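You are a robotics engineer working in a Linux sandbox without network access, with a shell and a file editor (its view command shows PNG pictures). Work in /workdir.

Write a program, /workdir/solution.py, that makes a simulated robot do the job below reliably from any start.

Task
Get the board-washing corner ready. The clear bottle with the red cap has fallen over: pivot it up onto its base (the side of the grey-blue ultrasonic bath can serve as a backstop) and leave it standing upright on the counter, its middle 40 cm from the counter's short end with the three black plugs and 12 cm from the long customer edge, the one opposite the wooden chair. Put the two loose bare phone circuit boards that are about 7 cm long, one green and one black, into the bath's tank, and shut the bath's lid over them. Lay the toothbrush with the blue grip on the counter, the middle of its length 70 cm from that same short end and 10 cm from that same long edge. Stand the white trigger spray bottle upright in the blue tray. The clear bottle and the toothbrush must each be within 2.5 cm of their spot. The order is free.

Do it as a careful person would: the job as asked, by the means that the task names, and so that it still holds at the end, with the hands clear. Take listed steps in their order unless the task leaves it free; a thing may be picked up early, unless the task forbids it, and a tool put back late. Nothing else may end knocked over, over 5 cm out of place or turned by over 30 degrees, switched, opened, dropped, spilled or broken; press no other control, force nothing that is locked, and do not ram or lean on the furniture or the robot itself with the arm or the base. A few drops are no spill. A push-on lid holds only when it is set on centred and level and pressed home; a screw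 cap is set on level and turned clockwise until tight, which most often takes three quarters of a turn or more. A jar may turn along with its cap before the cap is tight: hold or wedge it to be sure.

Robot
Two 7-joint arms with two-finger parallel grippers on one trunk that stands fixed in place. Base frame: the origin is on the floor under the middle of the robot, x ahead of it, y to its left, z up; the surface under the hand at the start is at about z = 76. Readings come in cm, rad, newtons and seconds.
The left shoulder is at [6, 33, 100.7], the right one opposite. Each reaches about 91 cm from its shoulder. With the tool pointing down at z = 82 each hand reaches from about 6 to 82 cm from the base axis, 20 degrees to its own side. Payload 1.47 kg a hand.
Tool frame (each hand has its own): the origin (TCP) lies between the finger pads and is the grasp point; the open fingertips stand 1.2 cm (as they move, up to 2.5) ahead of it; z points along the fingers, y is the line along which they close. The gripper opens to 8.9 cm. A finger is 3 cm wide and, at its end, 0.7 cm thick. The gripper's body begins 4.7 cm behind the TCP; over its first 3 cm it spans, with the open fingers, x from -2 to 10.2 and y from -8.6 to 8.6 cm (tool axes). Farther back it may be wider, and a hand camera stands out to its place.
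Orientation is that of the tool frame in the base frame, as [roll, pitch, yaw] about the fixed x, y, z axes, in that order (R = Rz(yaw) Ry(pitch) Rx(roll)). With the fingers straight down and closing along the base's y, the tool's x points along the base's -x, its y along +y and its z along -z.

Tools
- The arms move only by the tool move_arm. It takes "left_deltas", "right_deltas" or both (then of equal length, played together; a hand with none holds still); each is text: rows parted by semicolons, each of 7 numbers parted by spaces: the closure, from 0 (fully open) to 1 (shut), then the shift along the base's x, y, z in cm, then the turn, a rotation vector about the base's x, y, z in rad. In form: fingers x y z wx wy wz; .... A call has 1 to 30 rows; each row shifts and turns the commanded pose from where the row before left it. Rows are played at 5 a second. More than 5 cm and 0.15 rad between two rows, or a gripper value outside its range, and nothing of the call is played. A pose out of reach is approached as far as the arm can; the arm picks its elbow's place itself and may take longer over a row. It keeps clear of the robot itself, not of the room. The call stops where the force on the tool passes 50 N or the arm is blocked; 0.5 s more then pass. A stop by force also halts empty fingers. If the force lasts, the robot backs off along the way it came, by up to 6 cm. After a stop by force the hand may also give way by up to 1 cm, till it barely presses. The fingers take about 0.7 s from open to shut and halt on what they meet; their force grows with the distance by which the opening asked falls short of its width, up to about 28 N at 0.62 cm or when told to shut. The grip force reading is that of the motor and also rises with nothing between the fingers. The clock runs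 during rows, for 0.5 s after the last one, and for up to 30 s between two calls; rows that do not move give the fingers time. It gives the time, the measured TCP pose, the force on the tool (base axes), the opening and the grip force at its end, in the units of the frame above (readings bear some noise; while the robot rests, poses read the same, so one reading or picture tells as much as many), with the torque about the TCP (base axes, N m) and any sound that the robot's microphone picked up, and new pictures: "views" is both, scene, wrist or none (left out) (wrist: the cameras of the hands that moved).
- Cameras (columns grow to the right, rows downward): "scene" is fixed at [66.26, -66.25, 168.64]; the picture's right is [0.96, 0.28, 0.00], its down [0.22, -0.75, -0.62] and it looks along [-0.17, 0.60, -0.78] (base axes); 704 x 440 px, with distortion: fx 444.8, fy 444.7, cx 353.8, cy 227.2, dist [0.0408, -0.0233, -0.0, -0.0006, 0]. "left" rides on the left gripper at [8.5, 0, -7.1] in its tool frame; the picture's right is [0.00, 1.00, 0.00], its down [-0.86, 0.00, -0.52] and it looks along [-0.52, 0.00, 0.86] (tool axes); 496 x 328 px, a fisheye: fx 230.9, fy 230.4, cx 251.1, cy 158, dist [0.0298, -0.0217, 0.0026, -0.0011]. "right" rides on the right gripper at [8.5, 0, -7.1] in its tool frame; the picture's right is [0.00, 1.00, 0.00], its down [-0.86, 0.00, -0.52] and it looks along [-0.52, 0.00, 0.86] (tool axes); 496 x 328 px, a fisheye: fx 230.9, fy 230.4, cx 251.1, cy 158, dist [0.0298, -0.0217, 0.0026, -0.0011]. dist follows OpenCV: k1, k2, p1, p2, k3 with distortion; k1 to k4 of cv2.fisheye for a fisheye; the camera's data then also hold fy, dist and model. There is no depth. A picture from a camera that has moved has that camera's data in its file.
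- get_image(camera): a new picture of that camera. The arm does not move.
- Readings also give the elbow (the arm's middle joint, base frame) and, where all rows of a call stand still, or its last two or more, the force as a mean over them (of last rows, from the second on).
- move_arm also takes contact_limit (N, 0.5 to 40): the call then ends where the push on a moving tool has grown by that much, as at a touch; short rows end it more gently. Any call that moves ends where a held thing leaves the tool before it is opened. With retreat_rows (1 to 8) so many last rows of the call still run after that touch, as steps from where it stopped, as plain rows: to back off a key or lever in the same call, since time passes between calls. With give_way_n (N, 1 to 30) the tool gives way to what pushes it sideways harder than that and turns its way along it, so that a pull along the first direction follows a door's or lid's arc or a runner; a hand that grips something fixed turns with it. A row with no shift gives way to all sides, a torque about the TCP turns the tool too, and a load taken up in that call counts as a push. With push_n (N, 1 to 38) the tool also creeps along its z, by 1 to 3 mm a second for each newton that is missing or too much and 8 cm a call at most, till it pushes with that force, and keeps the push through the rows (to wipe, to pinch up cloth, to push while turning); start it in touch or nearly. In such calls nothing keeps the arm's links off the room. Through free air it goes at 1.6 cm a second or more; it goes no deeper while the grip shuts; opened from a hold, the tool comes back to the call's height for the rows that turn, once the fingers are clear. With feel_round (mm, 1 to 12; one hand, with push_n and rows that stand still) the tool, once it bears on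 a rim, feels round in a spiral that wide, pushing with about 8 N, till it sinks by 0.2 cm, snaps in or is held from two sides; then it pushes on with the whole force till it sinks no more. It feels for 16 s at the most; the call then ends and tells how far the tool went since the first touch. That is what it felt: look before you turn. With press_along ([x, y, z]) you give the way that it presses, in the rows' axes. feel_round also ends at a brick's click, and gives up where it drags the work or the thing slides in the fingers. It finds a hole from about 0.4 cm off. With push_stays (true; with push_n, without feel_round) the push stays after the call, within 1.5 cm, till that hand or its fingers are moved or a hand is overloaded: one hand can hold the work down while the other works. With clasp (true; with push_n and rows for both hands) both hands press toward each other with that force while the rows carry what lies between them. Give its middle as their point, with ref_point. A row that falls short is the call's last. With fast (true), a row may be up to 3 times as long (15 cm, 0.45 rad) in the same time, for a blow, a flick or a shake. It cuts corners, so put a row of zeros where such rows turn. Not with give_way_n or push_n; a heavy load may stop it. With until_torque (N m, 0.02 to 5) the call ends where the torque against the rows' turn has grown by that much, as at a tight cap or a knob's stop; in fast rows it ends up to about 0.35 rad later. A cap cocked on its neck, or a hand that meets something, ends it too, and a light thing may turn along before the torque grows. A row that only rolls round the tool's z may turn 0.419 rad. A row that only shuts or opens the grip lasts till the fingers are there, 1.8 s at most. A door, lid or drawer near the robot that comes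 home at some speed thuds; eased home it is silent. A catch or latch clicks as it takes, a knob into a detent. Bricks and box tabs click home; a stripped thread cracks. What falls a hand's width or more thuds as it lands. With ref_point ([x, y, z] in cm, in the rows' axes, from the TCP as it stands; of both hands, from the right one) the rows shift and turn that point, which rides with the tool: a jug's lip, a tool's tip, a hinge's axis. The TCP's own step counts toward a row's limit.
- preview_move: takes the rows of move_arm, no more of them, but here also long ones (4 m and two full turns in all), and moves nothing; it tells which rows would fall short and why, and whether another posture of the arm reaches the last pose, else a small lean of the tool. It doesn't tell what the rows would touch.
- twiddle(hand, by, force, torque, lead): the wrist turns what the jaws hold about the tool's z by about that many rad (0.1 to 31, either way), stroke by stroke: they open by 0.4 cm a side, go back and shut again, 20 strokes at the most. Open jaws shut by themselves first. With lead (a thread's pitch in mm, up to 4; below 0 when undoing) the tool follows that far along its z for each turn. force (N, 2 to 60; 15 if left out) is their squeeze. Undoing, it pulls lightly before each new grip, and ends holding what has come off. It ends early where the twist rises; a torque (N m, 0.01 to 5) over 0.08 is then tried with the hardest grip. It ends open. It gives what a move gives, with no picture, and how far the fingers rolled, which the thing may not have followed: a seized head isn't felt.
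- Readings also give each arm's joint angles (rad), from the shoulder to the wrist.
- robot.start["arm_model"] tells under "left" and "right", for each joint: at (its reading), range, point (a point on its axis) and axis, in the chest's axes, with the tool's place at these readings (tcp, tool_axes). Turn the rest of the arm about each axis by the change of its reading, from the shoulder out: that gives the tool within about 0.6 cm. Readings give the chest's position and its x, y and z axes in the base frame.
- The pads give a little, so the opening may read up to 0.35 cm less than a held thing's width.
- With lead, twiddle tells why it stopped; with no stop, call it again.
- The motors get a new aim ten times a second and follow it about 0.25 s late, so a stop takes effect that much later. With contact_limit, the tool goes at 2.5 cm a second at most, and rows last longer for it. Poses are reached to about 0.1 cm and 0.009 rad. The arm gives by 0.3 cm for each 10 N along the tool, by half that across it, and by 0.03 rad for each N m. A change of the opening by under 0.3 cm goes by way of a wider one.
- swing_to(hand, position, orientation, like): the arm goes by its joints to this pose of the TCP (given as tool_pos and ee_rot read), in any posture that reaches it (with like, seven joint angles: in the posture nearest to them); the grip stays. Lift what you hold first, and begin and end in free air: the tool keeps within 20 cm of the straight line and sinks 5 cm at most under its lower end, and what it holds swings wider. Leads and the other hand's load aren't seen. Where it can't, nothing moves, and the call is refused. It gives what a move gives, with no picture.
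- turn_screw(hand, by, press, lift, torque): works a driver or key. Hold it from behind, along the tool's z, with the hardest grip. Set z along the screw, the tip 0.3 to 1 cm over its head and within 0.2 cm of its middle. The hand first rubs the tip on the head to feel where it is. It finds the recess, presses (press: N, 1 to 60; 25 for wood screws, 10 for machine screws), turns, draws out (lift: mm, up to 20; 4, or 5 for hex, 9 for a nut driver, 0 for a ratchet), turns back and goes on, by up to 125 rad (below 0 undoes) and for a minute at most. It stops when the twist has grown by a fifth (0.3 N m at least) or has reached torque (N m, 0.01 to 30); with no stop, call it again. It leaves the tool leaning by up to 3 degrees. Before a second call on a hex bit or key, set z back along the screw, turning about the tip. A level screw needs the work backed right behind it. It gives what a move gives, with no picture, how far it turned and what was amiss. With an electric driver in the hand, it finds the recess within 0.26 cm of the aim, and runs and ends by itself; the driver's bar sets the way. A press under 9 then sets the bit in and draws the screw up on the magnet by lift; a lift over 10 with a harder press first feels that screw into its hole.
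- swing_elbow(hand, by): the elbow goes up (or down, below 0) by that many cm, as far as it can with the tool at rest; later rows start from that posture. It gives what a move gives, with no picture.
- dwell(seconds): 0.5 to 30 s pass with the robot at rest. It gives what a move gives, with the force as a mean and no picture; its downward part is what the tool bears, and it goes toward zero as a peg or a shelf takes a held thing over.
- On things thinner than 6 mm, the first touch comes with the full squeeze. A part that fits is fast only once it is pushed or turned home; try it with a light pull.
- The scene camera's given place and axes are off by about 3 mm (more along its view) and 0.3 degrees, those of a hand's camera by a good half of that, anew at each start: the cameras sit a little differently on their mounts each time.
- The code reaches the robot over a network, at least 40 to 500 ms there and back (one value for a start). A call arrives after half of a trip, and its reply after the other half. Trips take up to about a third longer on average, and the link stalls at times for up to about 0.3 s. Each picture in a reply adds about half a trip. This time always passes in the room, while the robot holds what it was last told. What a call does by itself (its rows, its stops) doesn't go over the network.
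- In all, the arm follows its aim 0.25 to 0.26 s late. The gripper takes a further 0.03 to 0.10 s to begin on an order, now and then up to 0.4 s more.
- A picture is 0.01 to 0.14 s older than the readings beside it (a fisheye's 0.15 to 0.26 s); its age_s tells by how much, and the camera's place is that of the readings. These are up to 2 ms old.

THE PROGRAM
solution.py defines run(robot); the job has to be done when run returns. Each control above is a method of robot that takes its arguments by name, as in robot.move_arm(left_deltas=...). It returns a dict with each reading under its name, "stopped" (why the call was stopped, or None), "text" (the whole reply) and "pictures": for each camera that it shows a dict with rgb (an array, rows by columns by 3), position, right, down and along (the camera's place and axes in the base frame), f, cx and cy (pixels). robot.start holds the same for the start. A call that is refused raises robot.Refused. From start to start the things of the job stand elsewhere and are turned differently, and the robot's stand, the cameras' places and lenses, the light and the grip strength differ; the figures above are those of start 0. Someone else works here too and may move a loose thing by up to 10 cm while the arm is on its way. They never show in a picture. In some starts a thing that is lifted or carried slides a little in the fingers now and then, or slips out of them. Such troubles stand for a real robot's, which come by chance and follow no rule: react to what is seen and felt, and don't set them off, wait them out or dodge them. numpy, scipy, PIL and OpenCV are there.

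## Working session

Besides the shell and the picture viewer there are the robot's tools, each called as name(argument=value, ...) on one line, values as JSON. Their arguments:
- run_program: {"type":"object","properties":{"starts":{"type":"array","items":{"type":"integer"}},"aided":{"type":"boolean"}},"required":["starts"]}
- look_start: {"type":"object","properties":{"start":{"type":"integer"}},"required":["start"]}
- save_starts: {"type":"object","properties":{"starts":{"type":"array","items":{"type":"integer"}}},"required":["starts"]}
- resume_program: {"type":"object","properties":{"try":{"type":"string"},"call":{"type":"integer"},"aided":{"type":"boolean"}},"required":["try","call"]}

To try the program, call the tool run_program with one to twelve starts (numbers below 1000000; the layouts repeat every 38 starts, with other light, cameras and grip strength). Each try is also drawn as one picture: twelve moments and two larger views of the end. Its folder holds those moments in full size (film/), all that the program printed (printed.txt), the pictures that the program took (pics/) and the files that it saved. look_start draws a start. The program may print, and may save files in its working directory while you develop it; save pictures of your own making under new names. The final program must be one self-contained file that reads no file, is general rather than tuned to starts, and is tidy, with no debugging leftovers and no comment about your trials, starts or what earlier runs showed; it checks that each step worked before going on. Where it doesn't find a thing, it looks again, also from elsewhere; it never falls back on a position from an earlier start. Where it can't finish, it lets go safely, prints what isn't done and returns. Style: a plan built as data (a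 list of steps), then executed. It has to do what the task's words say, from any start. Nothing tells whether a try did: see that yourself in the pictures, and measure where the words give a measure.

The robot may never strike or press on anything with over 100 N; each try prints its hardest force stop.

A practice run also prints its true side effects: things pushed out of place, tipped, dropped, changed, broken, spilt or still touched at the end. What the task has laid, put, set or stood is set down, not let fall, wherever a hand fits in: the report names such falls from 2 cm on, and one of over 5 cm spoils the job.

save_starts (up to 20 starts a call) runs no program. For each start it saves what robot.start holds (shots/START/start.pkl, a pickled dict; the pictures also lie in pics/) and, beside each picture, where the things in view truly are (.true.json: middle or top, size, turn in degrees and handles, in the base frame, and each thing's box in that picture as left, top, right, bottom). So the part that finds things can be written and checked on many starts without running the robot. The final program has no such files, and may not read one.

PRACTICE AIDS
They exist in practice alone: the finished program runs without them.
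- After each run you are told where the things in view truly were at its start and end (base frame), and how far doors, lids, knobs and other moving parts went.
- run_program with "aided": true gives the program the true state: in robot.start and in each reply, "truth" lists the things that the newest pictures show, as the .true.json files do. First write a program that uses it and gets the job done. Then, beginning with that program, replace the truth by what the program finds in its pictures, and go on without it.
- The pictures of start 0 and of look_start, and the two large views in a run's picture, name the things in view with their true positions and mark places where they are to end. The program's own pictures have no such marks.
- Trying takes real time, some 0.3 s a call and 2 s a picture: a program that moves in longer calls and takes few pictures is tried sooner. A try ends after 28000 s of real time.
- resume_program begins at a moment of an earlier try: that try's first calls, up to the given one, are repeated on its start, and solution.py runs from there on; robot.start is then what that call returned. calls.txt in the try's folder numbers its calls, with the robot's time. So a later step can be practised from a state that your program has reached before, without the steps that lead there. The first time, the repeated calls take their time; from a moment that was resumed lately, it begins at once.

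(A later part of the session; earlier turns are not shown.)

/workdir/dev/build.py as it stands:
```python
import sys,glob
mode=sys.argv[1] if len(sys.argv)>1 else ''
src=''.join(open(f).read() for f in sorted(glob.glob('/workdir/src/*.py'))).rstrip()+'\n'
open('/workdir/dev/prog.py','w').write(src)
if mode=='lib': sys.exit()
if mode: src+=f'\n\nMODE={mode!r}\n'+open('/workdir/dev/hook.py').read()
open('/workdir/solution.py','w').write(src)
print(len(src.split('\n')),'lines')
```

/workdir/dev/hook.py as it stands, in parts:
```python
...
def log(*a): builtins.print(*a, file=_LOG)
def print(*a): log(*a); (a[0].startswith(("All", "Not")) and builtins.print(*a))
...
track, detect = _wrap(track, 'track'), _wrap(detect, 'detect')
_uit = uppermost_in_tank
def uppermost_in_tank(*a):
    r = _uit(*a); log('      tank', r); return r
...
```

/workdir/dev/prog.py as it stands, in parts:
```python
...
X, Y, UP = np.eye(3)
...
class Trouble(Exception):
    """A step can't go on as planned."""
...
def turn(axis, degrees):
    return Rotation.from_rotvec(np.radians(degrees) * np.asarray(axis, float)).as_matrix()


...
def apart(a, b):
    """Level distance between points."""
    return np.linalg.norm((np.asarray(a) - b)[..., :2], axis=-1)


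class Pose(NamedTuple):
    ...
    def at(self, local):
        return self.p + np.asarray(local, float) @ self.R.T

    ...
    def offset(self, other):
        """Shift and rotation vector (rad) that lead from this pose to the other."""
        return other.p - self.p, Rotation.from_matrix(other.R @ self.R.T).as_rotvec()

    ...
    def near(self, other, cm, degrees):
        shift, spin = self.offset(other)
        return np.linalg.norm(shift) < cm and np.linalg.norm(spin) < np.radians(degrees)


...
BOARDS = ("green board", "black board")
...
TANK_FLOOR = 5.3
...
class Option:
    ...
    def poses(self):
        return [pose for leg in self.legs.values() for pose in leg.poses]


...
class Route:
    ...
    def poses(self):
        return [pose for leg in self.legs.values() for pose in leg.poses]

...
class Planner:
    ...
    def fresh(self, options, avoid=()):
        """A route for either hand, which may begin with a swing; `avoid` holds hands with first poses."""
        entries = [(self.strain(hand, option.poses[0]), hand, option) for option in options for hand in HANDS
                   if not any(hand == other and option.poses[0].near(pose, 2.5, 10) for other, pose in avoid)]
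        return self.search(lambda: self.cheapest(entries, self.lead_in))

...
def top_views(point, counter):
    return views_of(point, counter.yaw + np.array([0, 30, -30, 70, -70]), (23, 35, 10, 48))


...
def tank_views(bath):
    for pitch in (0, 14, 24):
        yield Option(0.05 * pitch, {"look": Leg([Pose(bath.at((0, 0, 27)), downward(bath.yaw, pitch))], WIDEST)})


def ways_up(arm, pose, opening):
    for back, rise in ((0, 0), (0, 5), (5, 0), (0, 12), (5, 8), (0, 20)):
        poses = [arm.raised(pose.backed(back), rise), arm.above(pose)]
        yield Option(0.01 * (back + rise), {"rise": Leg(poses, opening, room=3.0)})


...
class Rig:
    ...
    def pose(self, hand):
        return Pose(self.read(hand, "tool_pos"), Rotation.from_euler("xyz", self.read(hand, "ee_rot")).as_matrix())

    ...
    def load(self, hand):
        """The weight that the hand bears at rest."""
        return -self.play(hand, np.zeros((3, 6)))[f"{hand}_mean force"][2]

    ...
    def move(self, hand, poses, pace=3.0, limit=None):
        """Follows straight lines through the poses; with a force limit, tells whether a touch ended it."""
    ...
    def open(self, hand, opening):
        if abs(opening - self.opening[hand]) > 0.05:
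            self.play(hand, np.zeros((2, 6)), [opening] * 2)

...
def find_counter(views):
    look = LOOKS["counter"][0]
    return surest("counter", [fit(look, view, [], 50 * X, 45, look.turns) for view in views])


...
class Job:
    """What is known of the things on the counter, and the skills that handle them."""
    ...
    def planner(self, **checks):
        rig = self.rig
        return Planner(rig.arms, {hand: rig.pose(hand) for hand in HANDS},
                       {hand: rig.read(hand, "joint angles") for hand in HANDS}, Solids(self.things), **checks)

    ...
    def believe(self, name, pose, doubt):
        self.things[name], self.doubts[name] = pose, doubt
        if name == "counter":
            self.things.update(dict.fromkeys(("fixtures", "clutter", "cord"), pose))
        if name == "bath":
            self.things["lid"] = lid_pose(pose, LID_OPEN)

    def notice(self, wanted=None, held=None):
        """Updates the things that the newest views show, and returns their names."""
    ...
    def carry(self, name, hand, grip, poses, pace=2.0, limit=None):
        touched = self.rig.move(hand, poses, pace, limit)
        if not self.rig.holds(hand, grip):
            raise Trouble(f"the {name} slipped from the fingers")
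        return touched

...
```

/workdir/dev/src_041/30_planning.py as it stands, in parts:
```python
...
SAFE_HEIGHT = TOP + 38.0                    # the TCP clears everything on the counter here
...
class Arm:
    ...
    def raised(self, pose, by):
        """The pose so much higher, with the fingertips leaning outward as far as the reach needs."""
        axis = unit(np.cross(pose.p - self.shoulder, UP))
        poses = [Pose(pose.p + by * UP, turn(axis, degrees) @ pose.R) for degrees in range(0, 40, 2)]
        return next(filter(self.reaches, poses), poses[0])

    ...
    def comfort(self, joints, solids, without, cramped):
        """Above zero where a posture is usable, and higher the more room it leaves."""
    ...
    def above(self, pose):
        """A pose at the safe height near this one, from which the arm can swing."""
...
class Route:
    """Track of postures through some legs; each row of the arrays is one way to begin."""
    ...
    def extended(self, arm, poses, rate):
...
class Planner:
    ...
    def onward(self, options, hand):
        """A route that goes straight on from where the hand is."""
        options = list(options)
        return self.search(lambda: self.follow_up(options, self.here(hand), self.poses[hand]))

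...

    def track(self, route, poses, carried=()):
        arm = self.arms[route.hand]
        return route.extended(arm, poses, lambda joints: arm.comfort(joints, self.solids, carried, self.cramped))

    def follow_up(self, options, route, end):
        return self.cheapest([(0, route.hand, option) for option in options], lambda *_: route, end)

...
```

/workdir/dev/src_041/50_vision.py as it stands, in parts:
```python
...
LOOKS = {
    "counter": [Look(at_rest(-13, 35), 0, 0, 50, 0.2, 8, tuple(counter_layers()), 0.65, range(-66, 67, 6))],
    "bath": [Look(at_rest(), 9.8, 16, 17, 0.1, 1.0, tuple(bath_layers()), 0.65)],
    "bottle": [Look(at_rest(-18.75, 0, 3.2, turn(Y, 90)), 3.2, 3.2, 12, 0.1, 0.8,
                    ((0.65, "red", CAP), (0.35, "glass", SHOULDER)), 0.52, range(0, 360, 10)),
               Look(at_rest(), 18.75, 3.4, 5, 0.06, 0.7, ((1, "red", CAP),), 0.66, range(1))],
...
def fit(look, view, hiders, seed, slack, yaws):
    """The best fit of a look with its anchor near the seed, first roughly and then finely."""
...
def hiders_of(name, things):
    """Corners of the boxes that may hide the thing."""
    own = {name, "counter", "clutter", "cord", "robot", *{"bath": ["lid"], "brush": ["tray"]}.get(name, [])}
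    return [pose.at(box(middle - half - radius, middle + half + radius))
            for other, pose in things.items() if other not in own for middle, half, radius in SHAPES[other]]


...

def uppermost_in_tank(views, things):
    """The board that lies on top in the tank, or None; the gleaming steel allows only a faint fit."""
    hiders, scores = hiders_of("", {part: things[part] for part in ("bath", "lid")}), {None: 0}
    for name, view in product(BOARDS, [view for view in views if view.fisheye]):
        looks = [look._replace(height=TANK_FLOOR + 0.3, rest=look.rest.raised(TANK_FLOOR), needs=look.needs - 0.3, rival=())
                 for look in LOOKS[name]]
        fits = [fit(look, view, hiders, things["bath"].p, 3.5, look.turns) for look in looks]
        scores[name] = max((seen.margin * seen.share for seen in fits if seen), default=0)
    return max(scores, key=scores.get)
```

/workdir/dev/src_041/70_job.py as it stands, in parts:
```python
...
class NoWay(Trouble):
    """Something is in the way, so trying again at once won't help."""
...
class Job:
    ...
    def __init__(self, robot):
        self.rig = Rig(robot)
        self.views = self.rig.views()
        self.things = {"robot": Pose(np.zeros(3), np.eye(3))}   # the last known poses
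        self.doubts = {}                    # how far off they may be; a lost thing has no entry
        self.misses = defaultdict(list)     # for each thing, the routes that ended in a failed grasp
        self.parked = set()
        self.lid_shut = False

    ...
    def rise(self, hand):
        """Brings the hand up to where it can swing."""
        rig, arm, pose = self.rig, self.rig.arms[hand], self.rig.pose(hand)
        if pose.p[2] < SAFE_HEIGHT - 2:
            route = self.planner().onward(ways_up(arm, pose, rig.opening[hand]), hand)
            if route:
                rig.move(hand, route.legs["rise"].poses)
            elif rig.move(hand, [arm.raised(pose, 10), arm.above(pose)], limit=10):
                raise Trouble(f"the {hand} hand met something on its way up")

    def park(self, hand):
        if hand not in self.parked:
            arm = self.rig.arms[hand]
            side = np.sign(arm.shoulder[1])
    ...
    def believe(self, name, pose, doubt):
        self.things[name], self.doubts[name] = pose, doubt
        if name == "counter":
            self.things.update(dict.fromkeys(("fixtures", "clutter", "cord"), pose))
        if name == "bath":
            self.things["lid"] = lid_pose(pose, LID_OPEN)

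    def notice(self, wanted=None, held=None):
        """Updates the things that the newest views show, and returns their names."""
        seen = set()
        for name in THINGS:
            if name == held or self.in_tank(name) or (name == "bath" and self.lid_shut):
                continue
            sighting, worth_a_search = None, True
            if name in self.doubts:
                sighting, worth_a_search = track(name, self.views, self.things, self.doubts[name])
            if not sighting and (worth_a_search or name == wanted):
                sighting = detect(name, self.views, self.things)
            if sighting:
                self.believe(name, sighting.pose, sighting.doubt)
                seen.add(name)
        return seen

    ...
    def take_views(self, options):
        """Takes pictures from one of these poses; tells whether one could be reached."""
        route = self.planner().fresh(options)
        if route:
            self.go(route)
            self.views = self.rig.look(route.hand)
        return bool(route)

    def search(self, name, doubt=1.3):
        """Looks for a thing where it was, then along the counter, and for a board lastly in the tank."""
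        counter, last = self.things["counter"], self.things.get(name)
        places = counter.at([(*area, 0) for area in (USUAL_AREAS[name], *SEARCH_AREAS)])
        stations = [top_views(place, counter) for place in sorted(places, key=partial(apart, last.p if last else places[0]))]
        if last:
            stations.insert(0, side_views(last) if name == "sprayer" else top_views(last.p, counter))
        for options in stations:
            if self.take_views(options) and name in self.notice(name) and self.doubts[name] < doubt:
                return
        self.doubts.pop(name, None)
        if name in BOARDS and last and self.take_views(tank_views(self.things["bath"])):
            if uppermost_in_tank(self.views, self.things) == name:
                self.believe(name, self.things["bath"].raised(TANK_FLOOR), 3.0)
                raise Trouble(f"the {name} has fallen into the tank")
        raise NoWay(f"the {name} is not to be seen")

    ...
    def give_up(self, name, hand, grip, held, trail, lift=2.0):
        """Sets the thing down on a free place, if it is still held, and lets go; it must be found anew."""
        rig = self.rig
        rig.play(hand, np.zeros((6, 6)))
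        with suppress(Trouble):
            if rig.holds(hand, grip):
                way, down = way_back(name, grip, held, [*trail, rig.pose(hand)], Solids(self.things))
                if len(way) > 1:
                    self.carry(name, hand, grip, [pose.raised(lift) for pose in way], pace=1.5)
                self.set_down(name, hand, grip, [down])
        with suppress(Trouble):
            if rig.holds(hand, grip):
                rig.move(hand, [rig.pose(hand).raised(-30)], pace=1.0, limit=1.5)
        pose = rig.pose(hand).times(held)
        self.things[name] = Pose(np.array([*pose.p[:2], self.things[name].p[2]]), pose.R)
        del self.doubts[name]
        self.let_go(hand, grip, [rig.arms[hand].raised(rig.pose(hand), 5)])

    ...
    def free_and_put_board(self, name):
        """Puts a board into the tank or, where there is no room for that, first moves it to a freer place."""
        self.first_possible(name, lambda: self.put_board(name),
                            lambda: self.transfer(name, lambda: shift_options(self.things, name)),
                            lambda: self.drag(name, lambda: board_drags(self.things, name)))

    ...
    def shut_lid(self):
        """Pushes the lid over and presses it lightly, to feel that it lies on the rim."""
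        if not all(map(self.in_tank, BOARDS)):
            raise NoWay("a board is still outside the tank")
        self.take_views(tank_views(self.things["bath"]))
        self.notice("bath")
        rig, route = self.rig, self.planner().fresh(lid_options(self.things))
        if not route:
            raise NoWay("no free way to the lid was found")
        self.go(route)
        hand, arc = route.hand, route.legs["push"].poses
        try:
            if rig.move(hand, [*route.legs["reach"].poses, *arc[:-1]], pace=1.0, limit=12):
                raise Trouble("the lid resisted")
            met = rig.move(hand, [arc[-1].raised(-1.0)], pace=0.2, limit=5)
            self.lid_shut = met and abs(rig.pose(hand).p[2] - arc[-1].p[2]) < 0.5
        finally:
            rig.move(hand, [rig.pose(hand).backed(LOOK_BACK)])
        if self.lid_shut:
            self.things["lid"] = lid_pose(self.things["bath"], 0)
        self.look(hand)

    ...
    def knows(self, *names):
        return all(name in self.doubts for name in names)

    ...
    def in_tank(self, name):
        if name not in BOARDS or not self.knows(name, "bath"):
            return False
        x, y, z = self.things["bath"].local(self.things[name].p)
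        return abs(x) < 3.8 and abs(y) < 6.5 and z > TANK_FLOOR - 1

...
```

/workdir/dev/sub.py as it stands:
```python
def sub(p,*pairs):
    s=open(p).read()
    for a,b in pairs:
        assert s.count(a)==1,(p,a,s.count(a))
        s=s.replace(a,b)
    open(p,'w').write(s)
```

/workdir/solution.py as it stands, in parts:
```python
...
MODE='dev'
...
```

```bash
cd /workdir && cat runs/042_start305/log.txt | cut -c1-700; python3 - <<'E'
import pickle
d=pickle.load(open('/workdir/runs/042_start305/look00.pkl','rb'))
r=d['readings']
for k in r:
    if k!='arm_model': print(k,r[k])
print(r['arm_model']['left']['range'])
E
```

```text
      [look 0]
== find the counter and the bath (real 0 s)
      counter m0.22 sh1.00 d0.79 err spots [ 0.  -0.4] [ 0.  -0.4]
      detect bath m0.14 sh1.00 d1.40 [72.4 14.9 76. ] 1 err [-1.1 -0.1  0. ] 1 stale 2.5s
      detect bottle m0.27 sh1.00 d0.71 [67.95 14.8  79.2 ] 180 err [ 0.3 -0.1  0.1] 0 0.7s
      detect tray m0.23 sh1.00 d1.06 [ 62.05 -17.35  76.  ] 90  0.6s
      detect sprayer m0.08 sh1.00 d2.09 [ 53.56 -67.72  76.  ] -133 err [ 0.1  -0.43  0.  ] 7 2.2s
      detect brush m0.09 sh1.00 d1.40 [ 77.43 -20.44  76.  ] 81 err [-0.07 -0.44  0.  ] -1 3.7s
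      detect green board m0.30 sh1.00 d0.71 [44.28 25.48 76.  ] 96 err [-0.02 -0.12  0.  ] -0 3.2s
      detect black board m0.26 sh1.00 d0.86 [53.48 33.96 76.  ] 155 err [-0.02 -0.14  0.  ] -1 3.3s
    #1 sw r t23 [25.96, -59.99, 118.02] F [0.1, 0.6, -0.5] q [-0.9 -0.4 -0.   1.8 -0.   1.7 -0. ] w 8.88 lim   
    #2 mo l t27 [44.45, 22.35, 110.51] F [1.0, 0.1, 1.0] q [ 2.7 -1.5 -0.6  1.8 -1.4  2.7 -3.1] w 8.88 lim   ["left hand out of reach, approached as far as the arm can: row 12 (row 12: the arm would meet the robot's body; short by 0.3 cm and 0.087 rad)"]
find the counter and the bath: the left arm fell short of its pose
== draw the arms back (real 39 s)
    #3 mo l t29 [44.47, 22.21, 110.62] F [-0.2, 0.1, 0.0] q [ 2.7 -1.5 -0.6  1.8 -1.4  2.7 -3.1] w 8.88 lim 10  ["left hand out of reach, approached as far as the arm can: row 1 (row 1: the arm would meet the robot's body; short by 2.3 cm and 0.0 rad)"]
draw the arms back: the left arm fell short of its pose
Not done: pivot the bottle up onto its base; put the green board into the tank; put the black board into the tank; stand the bottle on its spot; shut the lid; lay the toothbrush on its spot; stand the spray bottle in the tray
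stopped None
time_s 0.0
left_tool_pos [42.79, 17.62, 107.94]
left_ee_rot [3.141, 0.0, -3.14]
left_wrist_force [0.2, -0.5, 0.4]
left_torque [-0.01, 0.04, 0.01]
left_grip_width 8.88
left_grip_force 0.0
left_joint angles [0.648, -0.276, -0.213, 1.997, -0.059, 1.415, -2.691]
left_elbow [4.2, 35.8, 130.15]
right_tool_pos [36.58, -14.0, 117.64]
right_ee_rot [3.142, 0.0, -3.142]
right_wrist_force [0.5, 0.0, -0.9]
right_torque [-0.02, -0.01, -0.04]
right_grip_width 8.88
right_grip_force 0.1
right_joint angles [1.007, -0.356, -0.333, 1.766, -0.115, 1.712, -2.466]
right_elbow [4.31, -38.69, 129.78]
chest position [-0.01, 0.01, 100.7]
chest axes [[1.0, 0.0004, 0.0], [-0.0004, 1.0, 0.0], [0.0, 0.0, 1.0]]
[[-3.05433, 3.05433], [-2.02458, 2.05949], [-3.05433, 3.05433], [-0.05236, 3.15905], [-3.05433, 3.05433], [-1.65806, 3.10669], [-3.05433, 3.05433]]
```

```bash
cd /workdir && python3 dev/build.py lib && OMP_NUM_THREADS=1 python3 - <<'E'
import sys,pickle,types
sys.path.insert(0,'dev')
from prog import *
np.set_printoptions(precision=4,suppress=True)
d=pickle.load(open('/workdir/runs/042_start305/look00.pkl','rb'))
start={**d['readings'],'pictures':d['pictures']}
job=Job(types.SimpleNamespace(start=start))
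s=find_counter(job.views); job.believe('counter',s.pose,3.0); job.notice()
c=job.things['counter']
route=job.planner().fresh(top_views(c.at((12,-18,0)),c))
print(route.hand, route.swing, 'planned turn', job.rig.pose(route.hand).offset(route.poses[0])[1], 'end joints', route.joints)
E
```

```text
left None planned turn [-0.626  -0.0014  3.0771] end joints [[-0.0649 -0.532   0.1464  2.1724  0.0498  1.0961  0.0624]
 [-1.027  -0.8298  0.7201  2.1268  0.6801  1.321  -0.4399]
 [-0.8596 -0.7369  0.654   2.1417  0.5527  1.2393 -0.3407]
 [-0.609  -0.635   0.5187  2.158   0.3765  1.1596 -0.2008]
 [-0.0257 -0.5294  0.1177  2.1726  0.0282  1.0953  0.0798]
 [ 0.111  -0.5248  0.0172  2.1725 -0.0461  1.0959  0.14  ]
 [ 0.2171 -0.5258 -0.061   2.1716 -0.1033  1.0997  0.1862]
 [ 0.8078 -0.6114 -0.4718  2.1533 -0.4362  1.1825  0.4539]
 [ 1.075  -0.7073 -0.6217  2.1359 -0.6074  1.2715  0.5889]
 [ 1.2148 -0.7764 -0.6826  2.1241 -0.7037  1.3385  0.6634]]
```

```bash
cd /workdir && cat dev/tank.py; cat dev/sub.py; grep -l "      tank " runs/*/log.txt | tr '\n' ' '; cat runs/041_start308/pics/067_left.json | head -c 700
```

```text
import os; os.environ['OMP_NUM_THREADS']=os.environ['OPENBLAS_NUM_THREADS']='1'
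from veval import *
def one(item):
    id,pics,rd,W,T,tag,h=item
    A=world_of(W,T,rd); v=views(id,pics,rd)[h]
    ins=sorted((W[n].p[2],n[0],'v' if W[n].R[2,2]<0 else '^') for n in P.BOARDS if n in W and W[n].p[2]>80)
    bath=T.get('bath',A['bath']); H=P.hiders_of('',{'bath':bath,'lid':P.lid_pose(bath,100)}); out=[]
    for n in P.BOARDS:
        lk=[look._replace(rest=look.rest.raised(P.TANK_FLOOR), height=P.TANK_FLOOR + 0.3, needs=0,rival=()) for look in P.LOOKS[n]]
        out+=[s.margin*s.share if s else 0 for s in (P.fit(l,v,H,bath.p,3.5,l.turns) for l in lk)]
    return ''.join(a+b for _,a,b in ins),id,np.round(out,2)
if __name__=='__main__':
    items=[];seen=set()
    for it in looks(sys.argv[1],False):
        id,pics,rd,W,T,tag=it
        if 'bath' not in W or 'counter' not in W: continue
        for h in P.HANDS:
            if h not in pics: continue
            loc=W['bath'].local(rd[h+'_tool_pos'])
            if np.hypot(*loc[:2])<2 and abs(loc[2]-27)<1 and rd[h+'_grip_width']>8.7 and world_of(W,T,rd)['lid'].R[0,0]<0.5:
                key=(id.split('/')[0],sum(n in W and W[n].p[2]>80 for n in P.BOARDS))
                if key not in seen: seen.add(key); items.append((*it,h))
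    from multiprocessing import Pool
    for k,id,o in sorted(Pool(2).map(one,items),key=lambda r:r[:2]): print('%-5s'%k,id,o)
def sub(p,*pairs):
    s=open(p).read()
    for a,b in pairs:
        assert s.count(a)==1,(p,a,s.count(a))
        s=s.replace(a,b)
    open(p,'w').write(s)
runs/015_start90/log.txt runs/016_start115/log.txt runs/019_start165/log.txt runs/034_start228/log.txt runs/034_start229/log.txt runs/034_start230/log.txt runs/034_start232/log.txt runs/034_start234/log.txt runs/034_start237/log.txt runs/034_start241/log.txt runs/034_start245/log.txt runs/034_start246/log.txt runs/035_start248/log.txt runs/035_start252/log.txt runs/038_start164/log.txt runs/038_start230/log.txt runs/038_start247/log.txt runs/038_start254/log.txt runs/040_start164/log.txt runs/040_start254/log.txt {"position": [79.9, 17.22, 112.02], "right": [-0.0305, -0.9995, 0.0021], "down": [-0.9551, 0.0298, 0.2949], "along": [-0.2949, 0.007, -0.9555], "f": 230.9, "cx": 251.1, "cy": 158.0, "fy": 230.4, "dist": [0.0298, -0.0217, 0.0026, -0.0011], "model": "fisheye", "age_s": 0.218}
```

```bash
cd /workdir/dev && sed -n 1,45p veval.py; OMP_NUM_THREADS=1 timeout 500 python3 tank.py '03[4-9]*' 2>&1 | tail -70
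```

```text
import os; os.environ['OMP_NUM_THREADS']=os.environ['OPENBLAS_NUM_THREADS']='1'
import sys,time; sys.path.insert(0,'/workdir/dev')
from data import *; import cv2; cv2.setNumThreads(1)
SYM={'tray':180}
def world_of(W,T,rd):
    A={**T,**W}; A['fixtures']=A['cord']=A['counter']
    if 'lid' not in A: A['lid']=P.lid_pose(A['bath'],100)
    return A
def anchor_of(look,pose):
    a=pose.times(look.rest.inverse()); 
    return a
def err(name,got,true):
    if name=='bottle':
        if (got.R[2,2]>.9)!=(true.R[2,2]>.9): return 9.,0.,np.zeros(2)
        d=(got.at((0,0,19))-true.at((0,0,19)))[:2]
        return np.linalg.norm(d),0. if got.R[2,2]>.9 else P.wrapped(P.heading(got.R[:,2])-P.heading(true.R[:,2])),d
    y=P.wrapped(got.yaw-true.yaw)
    if name=='tray': y=(y+90)%180-90
    if 'board' in name and got.R[2,2]*true.R[2,2]<0: y=170
    return P.apart(got.p,true.p),y,true.local(got.p)[:2]
def job(item):
    id,pics,rd,W,T,tag=item; out=[]
    if 'counter' not in W: return out
    A=world_of(W,T,rd)
    for k,v in views(id,pics,rd).items():
        for name in NAMES:
            if name not in W: continue
            true=W[name]
            if name=='bath' and A['lid'].R[0,0]>0.5: continue
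            held=any(np.linalg.norm(true.p[:2]-rd[h+'_tool_pos'][:2])<6 and any(abs(rd[h+'_grip_width']-w)<.3 for w in (7.2,4.4,3.37,2.4,1.5)) for h in P.HANDS)
            if 'board' in name and true.p[2]>77 or held and name!='bath': continue
            H=P.hiders_of(name,A); t0=time.time(); S=[]
            for li,look in enumerate(P.LOOKS[name]):
                for seed in P.seeds(look,v,H,A['counter'],lambda p:A['counter'].local(p)[...,0]<45):
                    s=P.fit(look,v,H,seed,0.5*look.size+1,look.turns)
                    if s and s.margin>-.1: S.append(((s.margin+look.needs),s.share,s.doubt,*err(name,s.pose,true),li))
            t1=time.time()
            look=max(P.LOOKS[name],key=lambda l:anchor_of(l,true).R[2,2]); a=anchor_of(look,true)
            s=P.fit(look,v,H,a.p+[.4,-.3,0],1.5,[a.yaw+3,a.yaw-12] if len(look.turns)>1 else [0])
            out.append(dict(id=id,cam=k,tag=tag,name=name,found=S,track=s and ((s.margin+look.needs),s.share,s.doubt,*err(name,s.pose,true)),t=(t1-t0,time.time()-t1)))
    return out
if __name__=='__main__':
    NAMES=[n.replace('_',' ') for n in sys.argv[1].split(',')]; step=int(sys.argv[2]) if len(sys.argv)>2 else 1
    from multiprocessing import Pool
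    items=[x for i,x in enumerate(looks('01[1-9]*')) if i%step==0]
      034_241/15 [-0.02  0.    0.02  0.27]
      035_252/118 [-0.    0.   -0.02 -0.  ]
      038_247/15 [0.04 0.05 0.05 0.06]
b^    034_232/24 [0.09 0.06 0.32 0.3 ]
b^    034_237/15 [0.08 0.12 0.41 0.35]
b^    034_241/104 [0.2  0.24 0.52 0.38]
b^g^  034_232/44 [0.5  0.35 0.21 0.19]
b^g^  034_247/36 [0.57 0.41 0.25 0.26]
b^gv  034_237/35 [0.49 0.62 0.29 0.27]
bvg^  036_254/37 [0.49 0.5  0.35 0.41]
bvg^  038_254/62 [0.25 0.31 0.47 0.56]
g^    034_228/29 [0.62 0.45 0.48 0.29]
g^    034_230/36 [0.54 0.36 0.4  0.12]
g^    038_230/18 [0.33 0.35 0.42 0.48]
g^    038_254/17 [0.28 0.31 0.28 0.27]
g^b^  034_228/43 [0.2  0.14 0.4  0.42]
g^b^  034_229/20 [0.26 0.24 0.37 0.35]
g^b^  034_230/43 [0.14 0.17 0.39 0.33]
g^b^  034_240/33 [0.19 0.12 0.44 0.38]
g^b^  034_243/32 [0.29 0.13 0.58 0.39]
g^b^  035_248/33 [0.27 0.21 0.38 0.33]
g^b^  035_250/49 [0.25 0.18 0.54 0.41]
g^b^  035_251/30 [0.12 0.13 0.46 0.36]
g^b^  035_253/41 [0.2  0.16 0.38 0.38]
g^b^  036_255/30 [0.19 0.15 0.43 0.4 ]
g^b^  036_256/23 [0.2  0.15 0.45 0.38]
g^b^  036_257/26 [0.16 0.16 0.53 0.55]
g^b^  036_259/26 [0.22 0.2  0.39 0.44]
g^b^  038_164/27 [0.33 0.3  0.36 0.39]
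gv    034_234/22 [0.57 0.72 0.15 0.26]
gv    034_246/29 [0.56 0.75 0.29 0.39]
gvb^  034_234/29 [0.36 0.38 0.36 0.34]
gvb^  034_245/22 [0.26 0.22 0.34 0.29]
```

```bash
cd /workdir && python3 - <<'E'
import sys; sys.path.insert(0,'dev')
from sub import sub
sub('src/30_planning.py',
('''    def track(self, route, poses, carried=()):
        arm = self.arms[route.hand]
        return route.extended(''','''    def track(self, route, poses, carried=()):
        """The route led on through the poses; a turn of nearly half a circle is out, as it might go either way."""
        arm = self.arms[route.hand]
        if not all(a.near(b, np.inf, 172) for a, b in zip(poses, poses[1:])):
            return Route(route.joints[:0], route.comfort[:0], route.first[:0])
        return route.extended('''))
sub('src/50_vision.py',
('''def uppermost_in_tank(views, things):
    """The board that lies on top in the tank, or None; the gleaming steel allows only a faint fit."""
    hiders, scores = hiders_of("", {part: things[part] for part in ("bath", "lid")}), {None: 0}
    for name, view in product(BOARDS, [view for view in views if view.fisheye]):
        looks = [look._replace(height=TANK_FLOOR + 0.3, rest=look.rest.raised(TANK_FLOOR), needs=look.needs - 0.3, rival=())
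                 for look in LOOKS[name]]
        fits = [fit(look, view, hiders, things["bath"].p, 3.5, look.turns) for look in looks]
        scores[name] = max((seen.margin * seen.share for seen in fits if seen), default=0)
    return max(scores, key=scores.get)
''','''def shows_in_tank(name, views, things):
    """Whether the tank seems to hold the board; the gleaming steel allows only a faint fit."""
    hiders = hiders_of(name, {part: things[part] for part in ("bath", "lid")})
    looks = [look._replace(height=TANK_FLOOR + 0.3, rest=look.rest.raised(TANK_FLOOR), needs=look.needs - 0.33, rival=())
             for look in LOOKS[name]]
    fits = [fit(look, view, hiders, things["bath"].p, 3.5, look.turns) for look in looks for view in views if view.fisheye]
    return any(seen and seen.margin > 0 for seen in fits)
'''))
sub('src/70_job.py',
('''        self.parked = set()
''','''        self.fallen = set()                 # things that left the fingers and have not been seen on the counter since
        self.parked = set()
'''),
('''        if pose.p[2] < SAFE_HEIGHT - 2:
            route = self.planner().onward(ways_up(arm, pose, rig.opening[hand]), hand)
            if route:
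                rig.move(hand, route.legs["rise"].poses)
            elif rig.move(hand, [arm.raised(pose, 10), arm.above(pose)], limit=10):
                raise Trouble(f"the {hand} hand met something on its way up")
''','''        if pose.p[2] < SAFE_HEIGHT - 2:
            route = self.planner().onward(ways_up(arm, pose, rig.opening[hand]), hand)
            with suppress(Trouble):
                if route:
                    rig.move(hand, route.legs["rise"].poses)
                else:
                    rig.move(hand, [arm.raised(pose, 10), arm.above(pose)], limit=10)
        if rig.pose(hand).p[2] < SAFE_HEIGHT - 7:
            raise Trouble(f"the {hand} hand could not be raised")
'''),
('''        self.things[name], self.doubts[name] = pose, doubt
''','''        self.things[name], self.doubts[name] = pose, doubt
        self.fallen.discard(name)
'''),
('''            if name == held or self.in_tank(name) or (name == "bath" and self.lid_shut):''',
 '''            if name == held or (self.knows(name) and self.in_tank(name)) or (name == "bath" and self.lid_shut):'''),
('''        """Looks for a thing where it was, then along the counter, and for a board lastly in the tank."""
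        counter, last = self.things["counter"], self.things.get(name)
''','''        """Looks for a thing where it was, then along the counter, and for a board that fell near the tank in there."""
        counter, bath, last = self.things["counter"], self.things.get("bath"), self.things.get(name)
'''),
('''        if name in BOARDS and last and self.take_views(tank_views(self.things["bath"])):
            if uppermost_in_tank(self.views, self.things) == name:
                self.believe(name, self.things["bath"].raised(TANK_FLOOR), 3.0)
                raise Trouble(f"the {name} has fallen into the tank")
''','''        if name in BOARDS and name in self.fallen and apart(last.p, bath.p) < 14:
            if self.take_views(tank_views(bath)) and shows_in_tank(name, self.views, self.things):
                self.things[name] = bath.raised(TANK_FLOOR)
                raise Trouble(f"the {name} has fallen into the tank")
'''),
('''        del self.doubts[name]
''','''        self.fallen.add(name)
        del self.doubts[name]
'''),
('''        """Puts a board into the tank or, where there is no room for that, first moves it to a freer place."""
''','''        """Puts a board into the tank or, where there is no room for that, first moves it to a freer place."""
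        if self.lid_shut:
            raise NoWay("the lid is shut already")
'''),
('''        if not all(map(self.in_tank, BOARDS)):
            raise NoWay("a board is still outside the tank")
        self.take_views(tank_views(self.things["bath"]))
        self.notice("bath")
''','''        self.take_views(tank_views(self.things["bath"]))
        self.notice("bath")
        if not all(map(self.in_tank, BOARDS)):
            raise NoWay("a board is still outside the tank")
'''),
('''        if name not in BOARDS or not self.knows(name, "bath"):
            return False
''','''        if name not in BOARDS or not (self.knows(name) or name in self.fallen):
            return False
'''))
sub('dev/hook.py',
('''_uit = uppermost_in_tank
def uppermost_in_tank(*a):''','''_uit = shows_in_tank
def shows_in_tank(*a):'''))
E
grep -n "in_tank" src/70_job.py; grep -n "sprayer" runs/041_start308/printed.txt; sed -n 20,36p runs/041_start308/calls.txt
```

```text
87:            if name == held or (self.knows(name) and self.in_tank(name)) or (name == "bath" and self.lid_shut):
123:            if self.take_views(tank_views(bath)) and shows_in_tank(name, self.views, self.things):
290:        if name not in self.look(hand, name) and not self.in_tank(name):
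369:        boards = [name for name in BOARDS if name in self.things and not self.in_tank(name)]
379:        if not all(map(self.in_tank, BOARDS)):
420:    def in_tank(self, name):
433:        return all(self.in_tank(name) or (apart(self.things[name].p, self.things["bottle"].p) > 14
4:stand the spray bottle in the tray: the sprayer has slid down in the fingers or met something
20 82.6 s move_arm
21 84.6 s move_arm
22 86.4 s move_arm
23 87.6 s move_arm
24 89.2 s move_arm
25 90.2 s move_arm
26 92.4 s move_arm
27 93.4 s move_arm
28 102.0 s move_arm
29 105.0 s move_arm
30 106.0 s move_arm
31 112.5 s move_arm
32 115.5 s move_arm
33 116.5 s move_arm
34 121.8 s move_arm
35 122.7 s move_arm
36 128.4 s move_arm
```

```bash
cd /workdir && python3 - <<'E'
import sys; sys.path.insert(0,'dev')
from sub import sub
sub('src/70_job.py',
('''        if name not in BOARDS or not (self.knows(name) or name in self.fallen):
''','''        if name not in BOARDS or not self.knows("bath") or not (self.knows(name) or name in self.fallen):
'''))
E
python3 dev/build.py dev
```

```text
2030 lines
```

run_program(starts=[305,308], aided=true)

```text
start 305: the program ran to its end; ended at 439 s after 166 calls; force stops 0; side effects: none; picture: runs/043_start305/film.png
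truly, at the start (base frame, cm): bath fluid bottle middle [57.8, 14.9, 79.2], turned 90.0 degrees; customer side top [52.5, -33.0, 76.0], turned 90.0 degrees; corroded green phone board middle [44.3, 25.6, 76.1], turned 96.0 degrees; ultrasonic tank top [73.5, 15.0, 81.3], turned 90.0 degrees; corroded black phone board middle [53.5, 34.1, 76.1], turned 156.0 degrees; bath lid middle [67.2, 15.0, 91.7], turned to 100.0 degrees (shut 0.0, open 100.0); board brush middle [77.5, -20.0, 76.8], turned 82.0 degrees; alcohol spray middle [53.8, -67.0, 89.5], turned -140.0 degrees; blue parts tray top [62.0, -17.0, 76.3], turned 90.0 degrees; lid middle [48.6, 14.9, 79.1], turned 90.0 degrees; ultrasonic bath middle [73.5, 12.3, 80.9], turned 90.0 degrees; ultrasonic bath plug middle [72.0, 40.9, 87.5], turned 0.0 degrees; bath start key middle [76.1, 4.3, 83.1], slid to -0.0 (shut 0.0, open 0.2)
truly, at the end (base frame, cm): bath fluid bottle middle [51.9, 6.8, 85.9], turned -156.0 degrees; customer side top [52.5, -33.0, 76.0], turned 90.0 degrees; bath lid middle [73.7, 15.0, 86.3], turned to -0.0 degrees (shut 0.0, open 100.0); board brush middle [50.3, -22.9, 76.8], turned 82.0 degrees; alcohol spray middle [61.9, -17.4, 89.9], turned 88.0 degrees; blue parts tray top [62.0, -17.0, 76.3], turned 90.0 degrees
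truly, parts that move: bath lid turns from 0 (shut) to 100 (open) degrees: 100 at the start, -0 to 100 on the way, -0 at the end; bath start key slides from 0 (shut) to 2 (open) mm: -0 at the start, -0 to -0 on the way, -0 at the end; alcohol spray trigger turns from 0 (shut) to 20 (open) degrees: -0 at the start, -0 to -0 on the way, -0 at the end; warmer key slides from 0 (shut) to 2 (open) mm: -0 at the start, -0 to -0 on the way, -0 at the end; tweezer leg turns from 0 (shut) to 3 (open) degrees: -0 at the start, -0 to -0 on the way, -0 at the end; fan key slides from 0 (shut) to 2 (open) mm: -0 at the start, -0 to -0 on the way, -0 at the end
All steps are done.

start 308: the program ran to its end; ended at 394 s after 174 calls; force stops 0; side effects: none; picture: runs/043_start308/film.png
truly, at the start (base frame, cm): bath fluid bottle middle [57.8, 19.9, 79.2], turned 90.0 degrees; customer side top [52.5, -28.0, 76.0], turned 90.0 degrees; corroded green phone board middle [46.1, 39.2, 76.1], turned -139.0 degrees; ultrasonic tank top [73.5, 20.0, 81.3], turned 90.0 degrees; corroded black phone board middle [55.1, 35.7, 76.1], turned -157.0 degrees; bath lid middle [67.2, 20.0, 91.7], turned to 100.0 degrees (shut 0.0, open 100.0); board brush middle [77.5, -15.0, 76.8], turned 82.0 degrees; alcohol spray middle [45.4, -41.3, 89.5], turned 115.0 degrees; blue parts tray top [60.6, -11.5, 76.3], turned -82.0 degrees; lid middle [48.6, 19.9, 79.1], turned 90.0 degrees; alcohol spray trigger middle [47.0, -44.6, 98.5], turned to -0.0 degrees (shut 0.0, open 20.0); ultrasonic bath plug middle [72.0, 45.9, 87.5], turned 0.0 degrees; blue parts tray middle [60.6, -11.5, 76.8], turned -82.0 degrees; ultrasonic bath middle [73.5, 17.2, 80.9], turned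 90.0 degrees
truly, at the end (base frame, cm): bath fluid bottle middle [52.4, 11.5, 85.9], turned 3.0 degrees; customer side top [52.5, -28.0, 76.0], turned 90.0 degrees; bath lid middle [74.0, 20.0, 86.3], turned to -0.0 degrees (shut 0.0, open 100.0); board brush middle [50.2, -18.4, 76.8], turned 87.0 degrees; alcohol spray middle [60.6, -12.1, 89.9], turned 95.0 degrees; blue parts tray top [60.6, -11.5, 76.3], turned -82.0 degrees
truly, parts that move: bath lid turns from 0 (shut) to 100 (open) degrees: 100 at the start, -0 to 100 on the way, -0 at the end; alcohol spray trigger turns from 0 (shut) to 20 (open) degrees: -0 at the start, -0 to -0 on the way, -0 at the end; bath start key slides from 0 (shut) to 2 (open) mm: -0 at the start, -0 to -0 on the way, -0 at the end; warmer key slides from 0 (shut) to 2 (open) mm: -0 at the start, -0 to -0 on the way, -0 at the end; tweezer leg turns from 0 (shut) to 3 (open) degrees: -0 at the start, -0 to -0 on the way, -0 at the end
All steps are done.
```

```bash
cd /workdir && cat >> dev/hook.py <<'E'
if MODE.startswith('stack'):
    _bring4 = Job.bring
    _K = dict(done=False)
    def bring(self, name, route, grip, trail):
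        other = [b for b in BOARDS if b != name][0]
        if name in BOARDS and not _K['done'] and route.legs['lift'].poses[0].p[2] > 85 and self.knows(other) and not self.in_tank(other):
            _K['done'] = True; rig, hand = self.rig, route.hand
            rng = np.random.default_rng(int(abs(self.things[name].p[:2] @ (977, 131))))
            up = route.legs['lift'].poses[0]; off = turn(UP, rng.uniform(0, 360)) @ X * rng.uniform(0.5, 3.5)
            at = self.things[other].p + off + (up.p - self.things[name].p) * [1, 1, 0]
            log('  INJECT', name, 'on', other, np.round(off, 1))
            goal = Pose(np.array([*at[:2], up.p[2]]), up.R)
            self.carry(name, hand, grip, [up, goal, goal.raised(-5)])
            shut = rig.opening[hand]; rig.open(hand, 7.8); rig.open(hand, shut)
            raise Trouble('injected drop')
        return _bring4(self, name, route, grip, trail)
    Job.bring = bring
E
python3 dev/build.py stack-front; python3 - <<'E'
import json,glob,numpy as np
for n in range(38):
    T={}
    for f in glob.glob(f'/workdir/shots/{n}/pics/*.true.json'):
        d=json.load(open(f)); d=d if isinstance(d,list) else d.get('things',d)
        for t in d: T[t['name']]=t
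    try:
        g=[v for k,v in T.items() if 'green phone' in k][0]; b=[v for k,v in T.items() if 'black phone board' in k][0]; c=T['customer side']
        o=np.array(c['top'][:2])+[-12.5,80]
        print(n,np.round(np.array(g['middle'][:2])-o),np.round(np.array(b['middle'][:2])-o),end=' | ')
    except Exception as e: print(n,'?',end=' | ')
E
```

```text
2047 lines
0 ? | 1 ? | 2 ? | 3 ? | 4 ? | 5 ? | 6 ? | 7 ? | 8 ? | 9 ? | 10 ? | 11 ? | 12 ? | 13 ? | 14 ? | 15 ? | 16 ? | 17 ? | 18 ? | 19 ? | 20 ? | 21 ? | 22 ? | 23 ? | 24 ? | 25 ? | 26 ? | 27 ? | 28 ? | 29 ? | 30 ? | 31 ? | 32 ? | 33 ? | 34 ? | 35 ? | 36 ? | 37 ? | 
```

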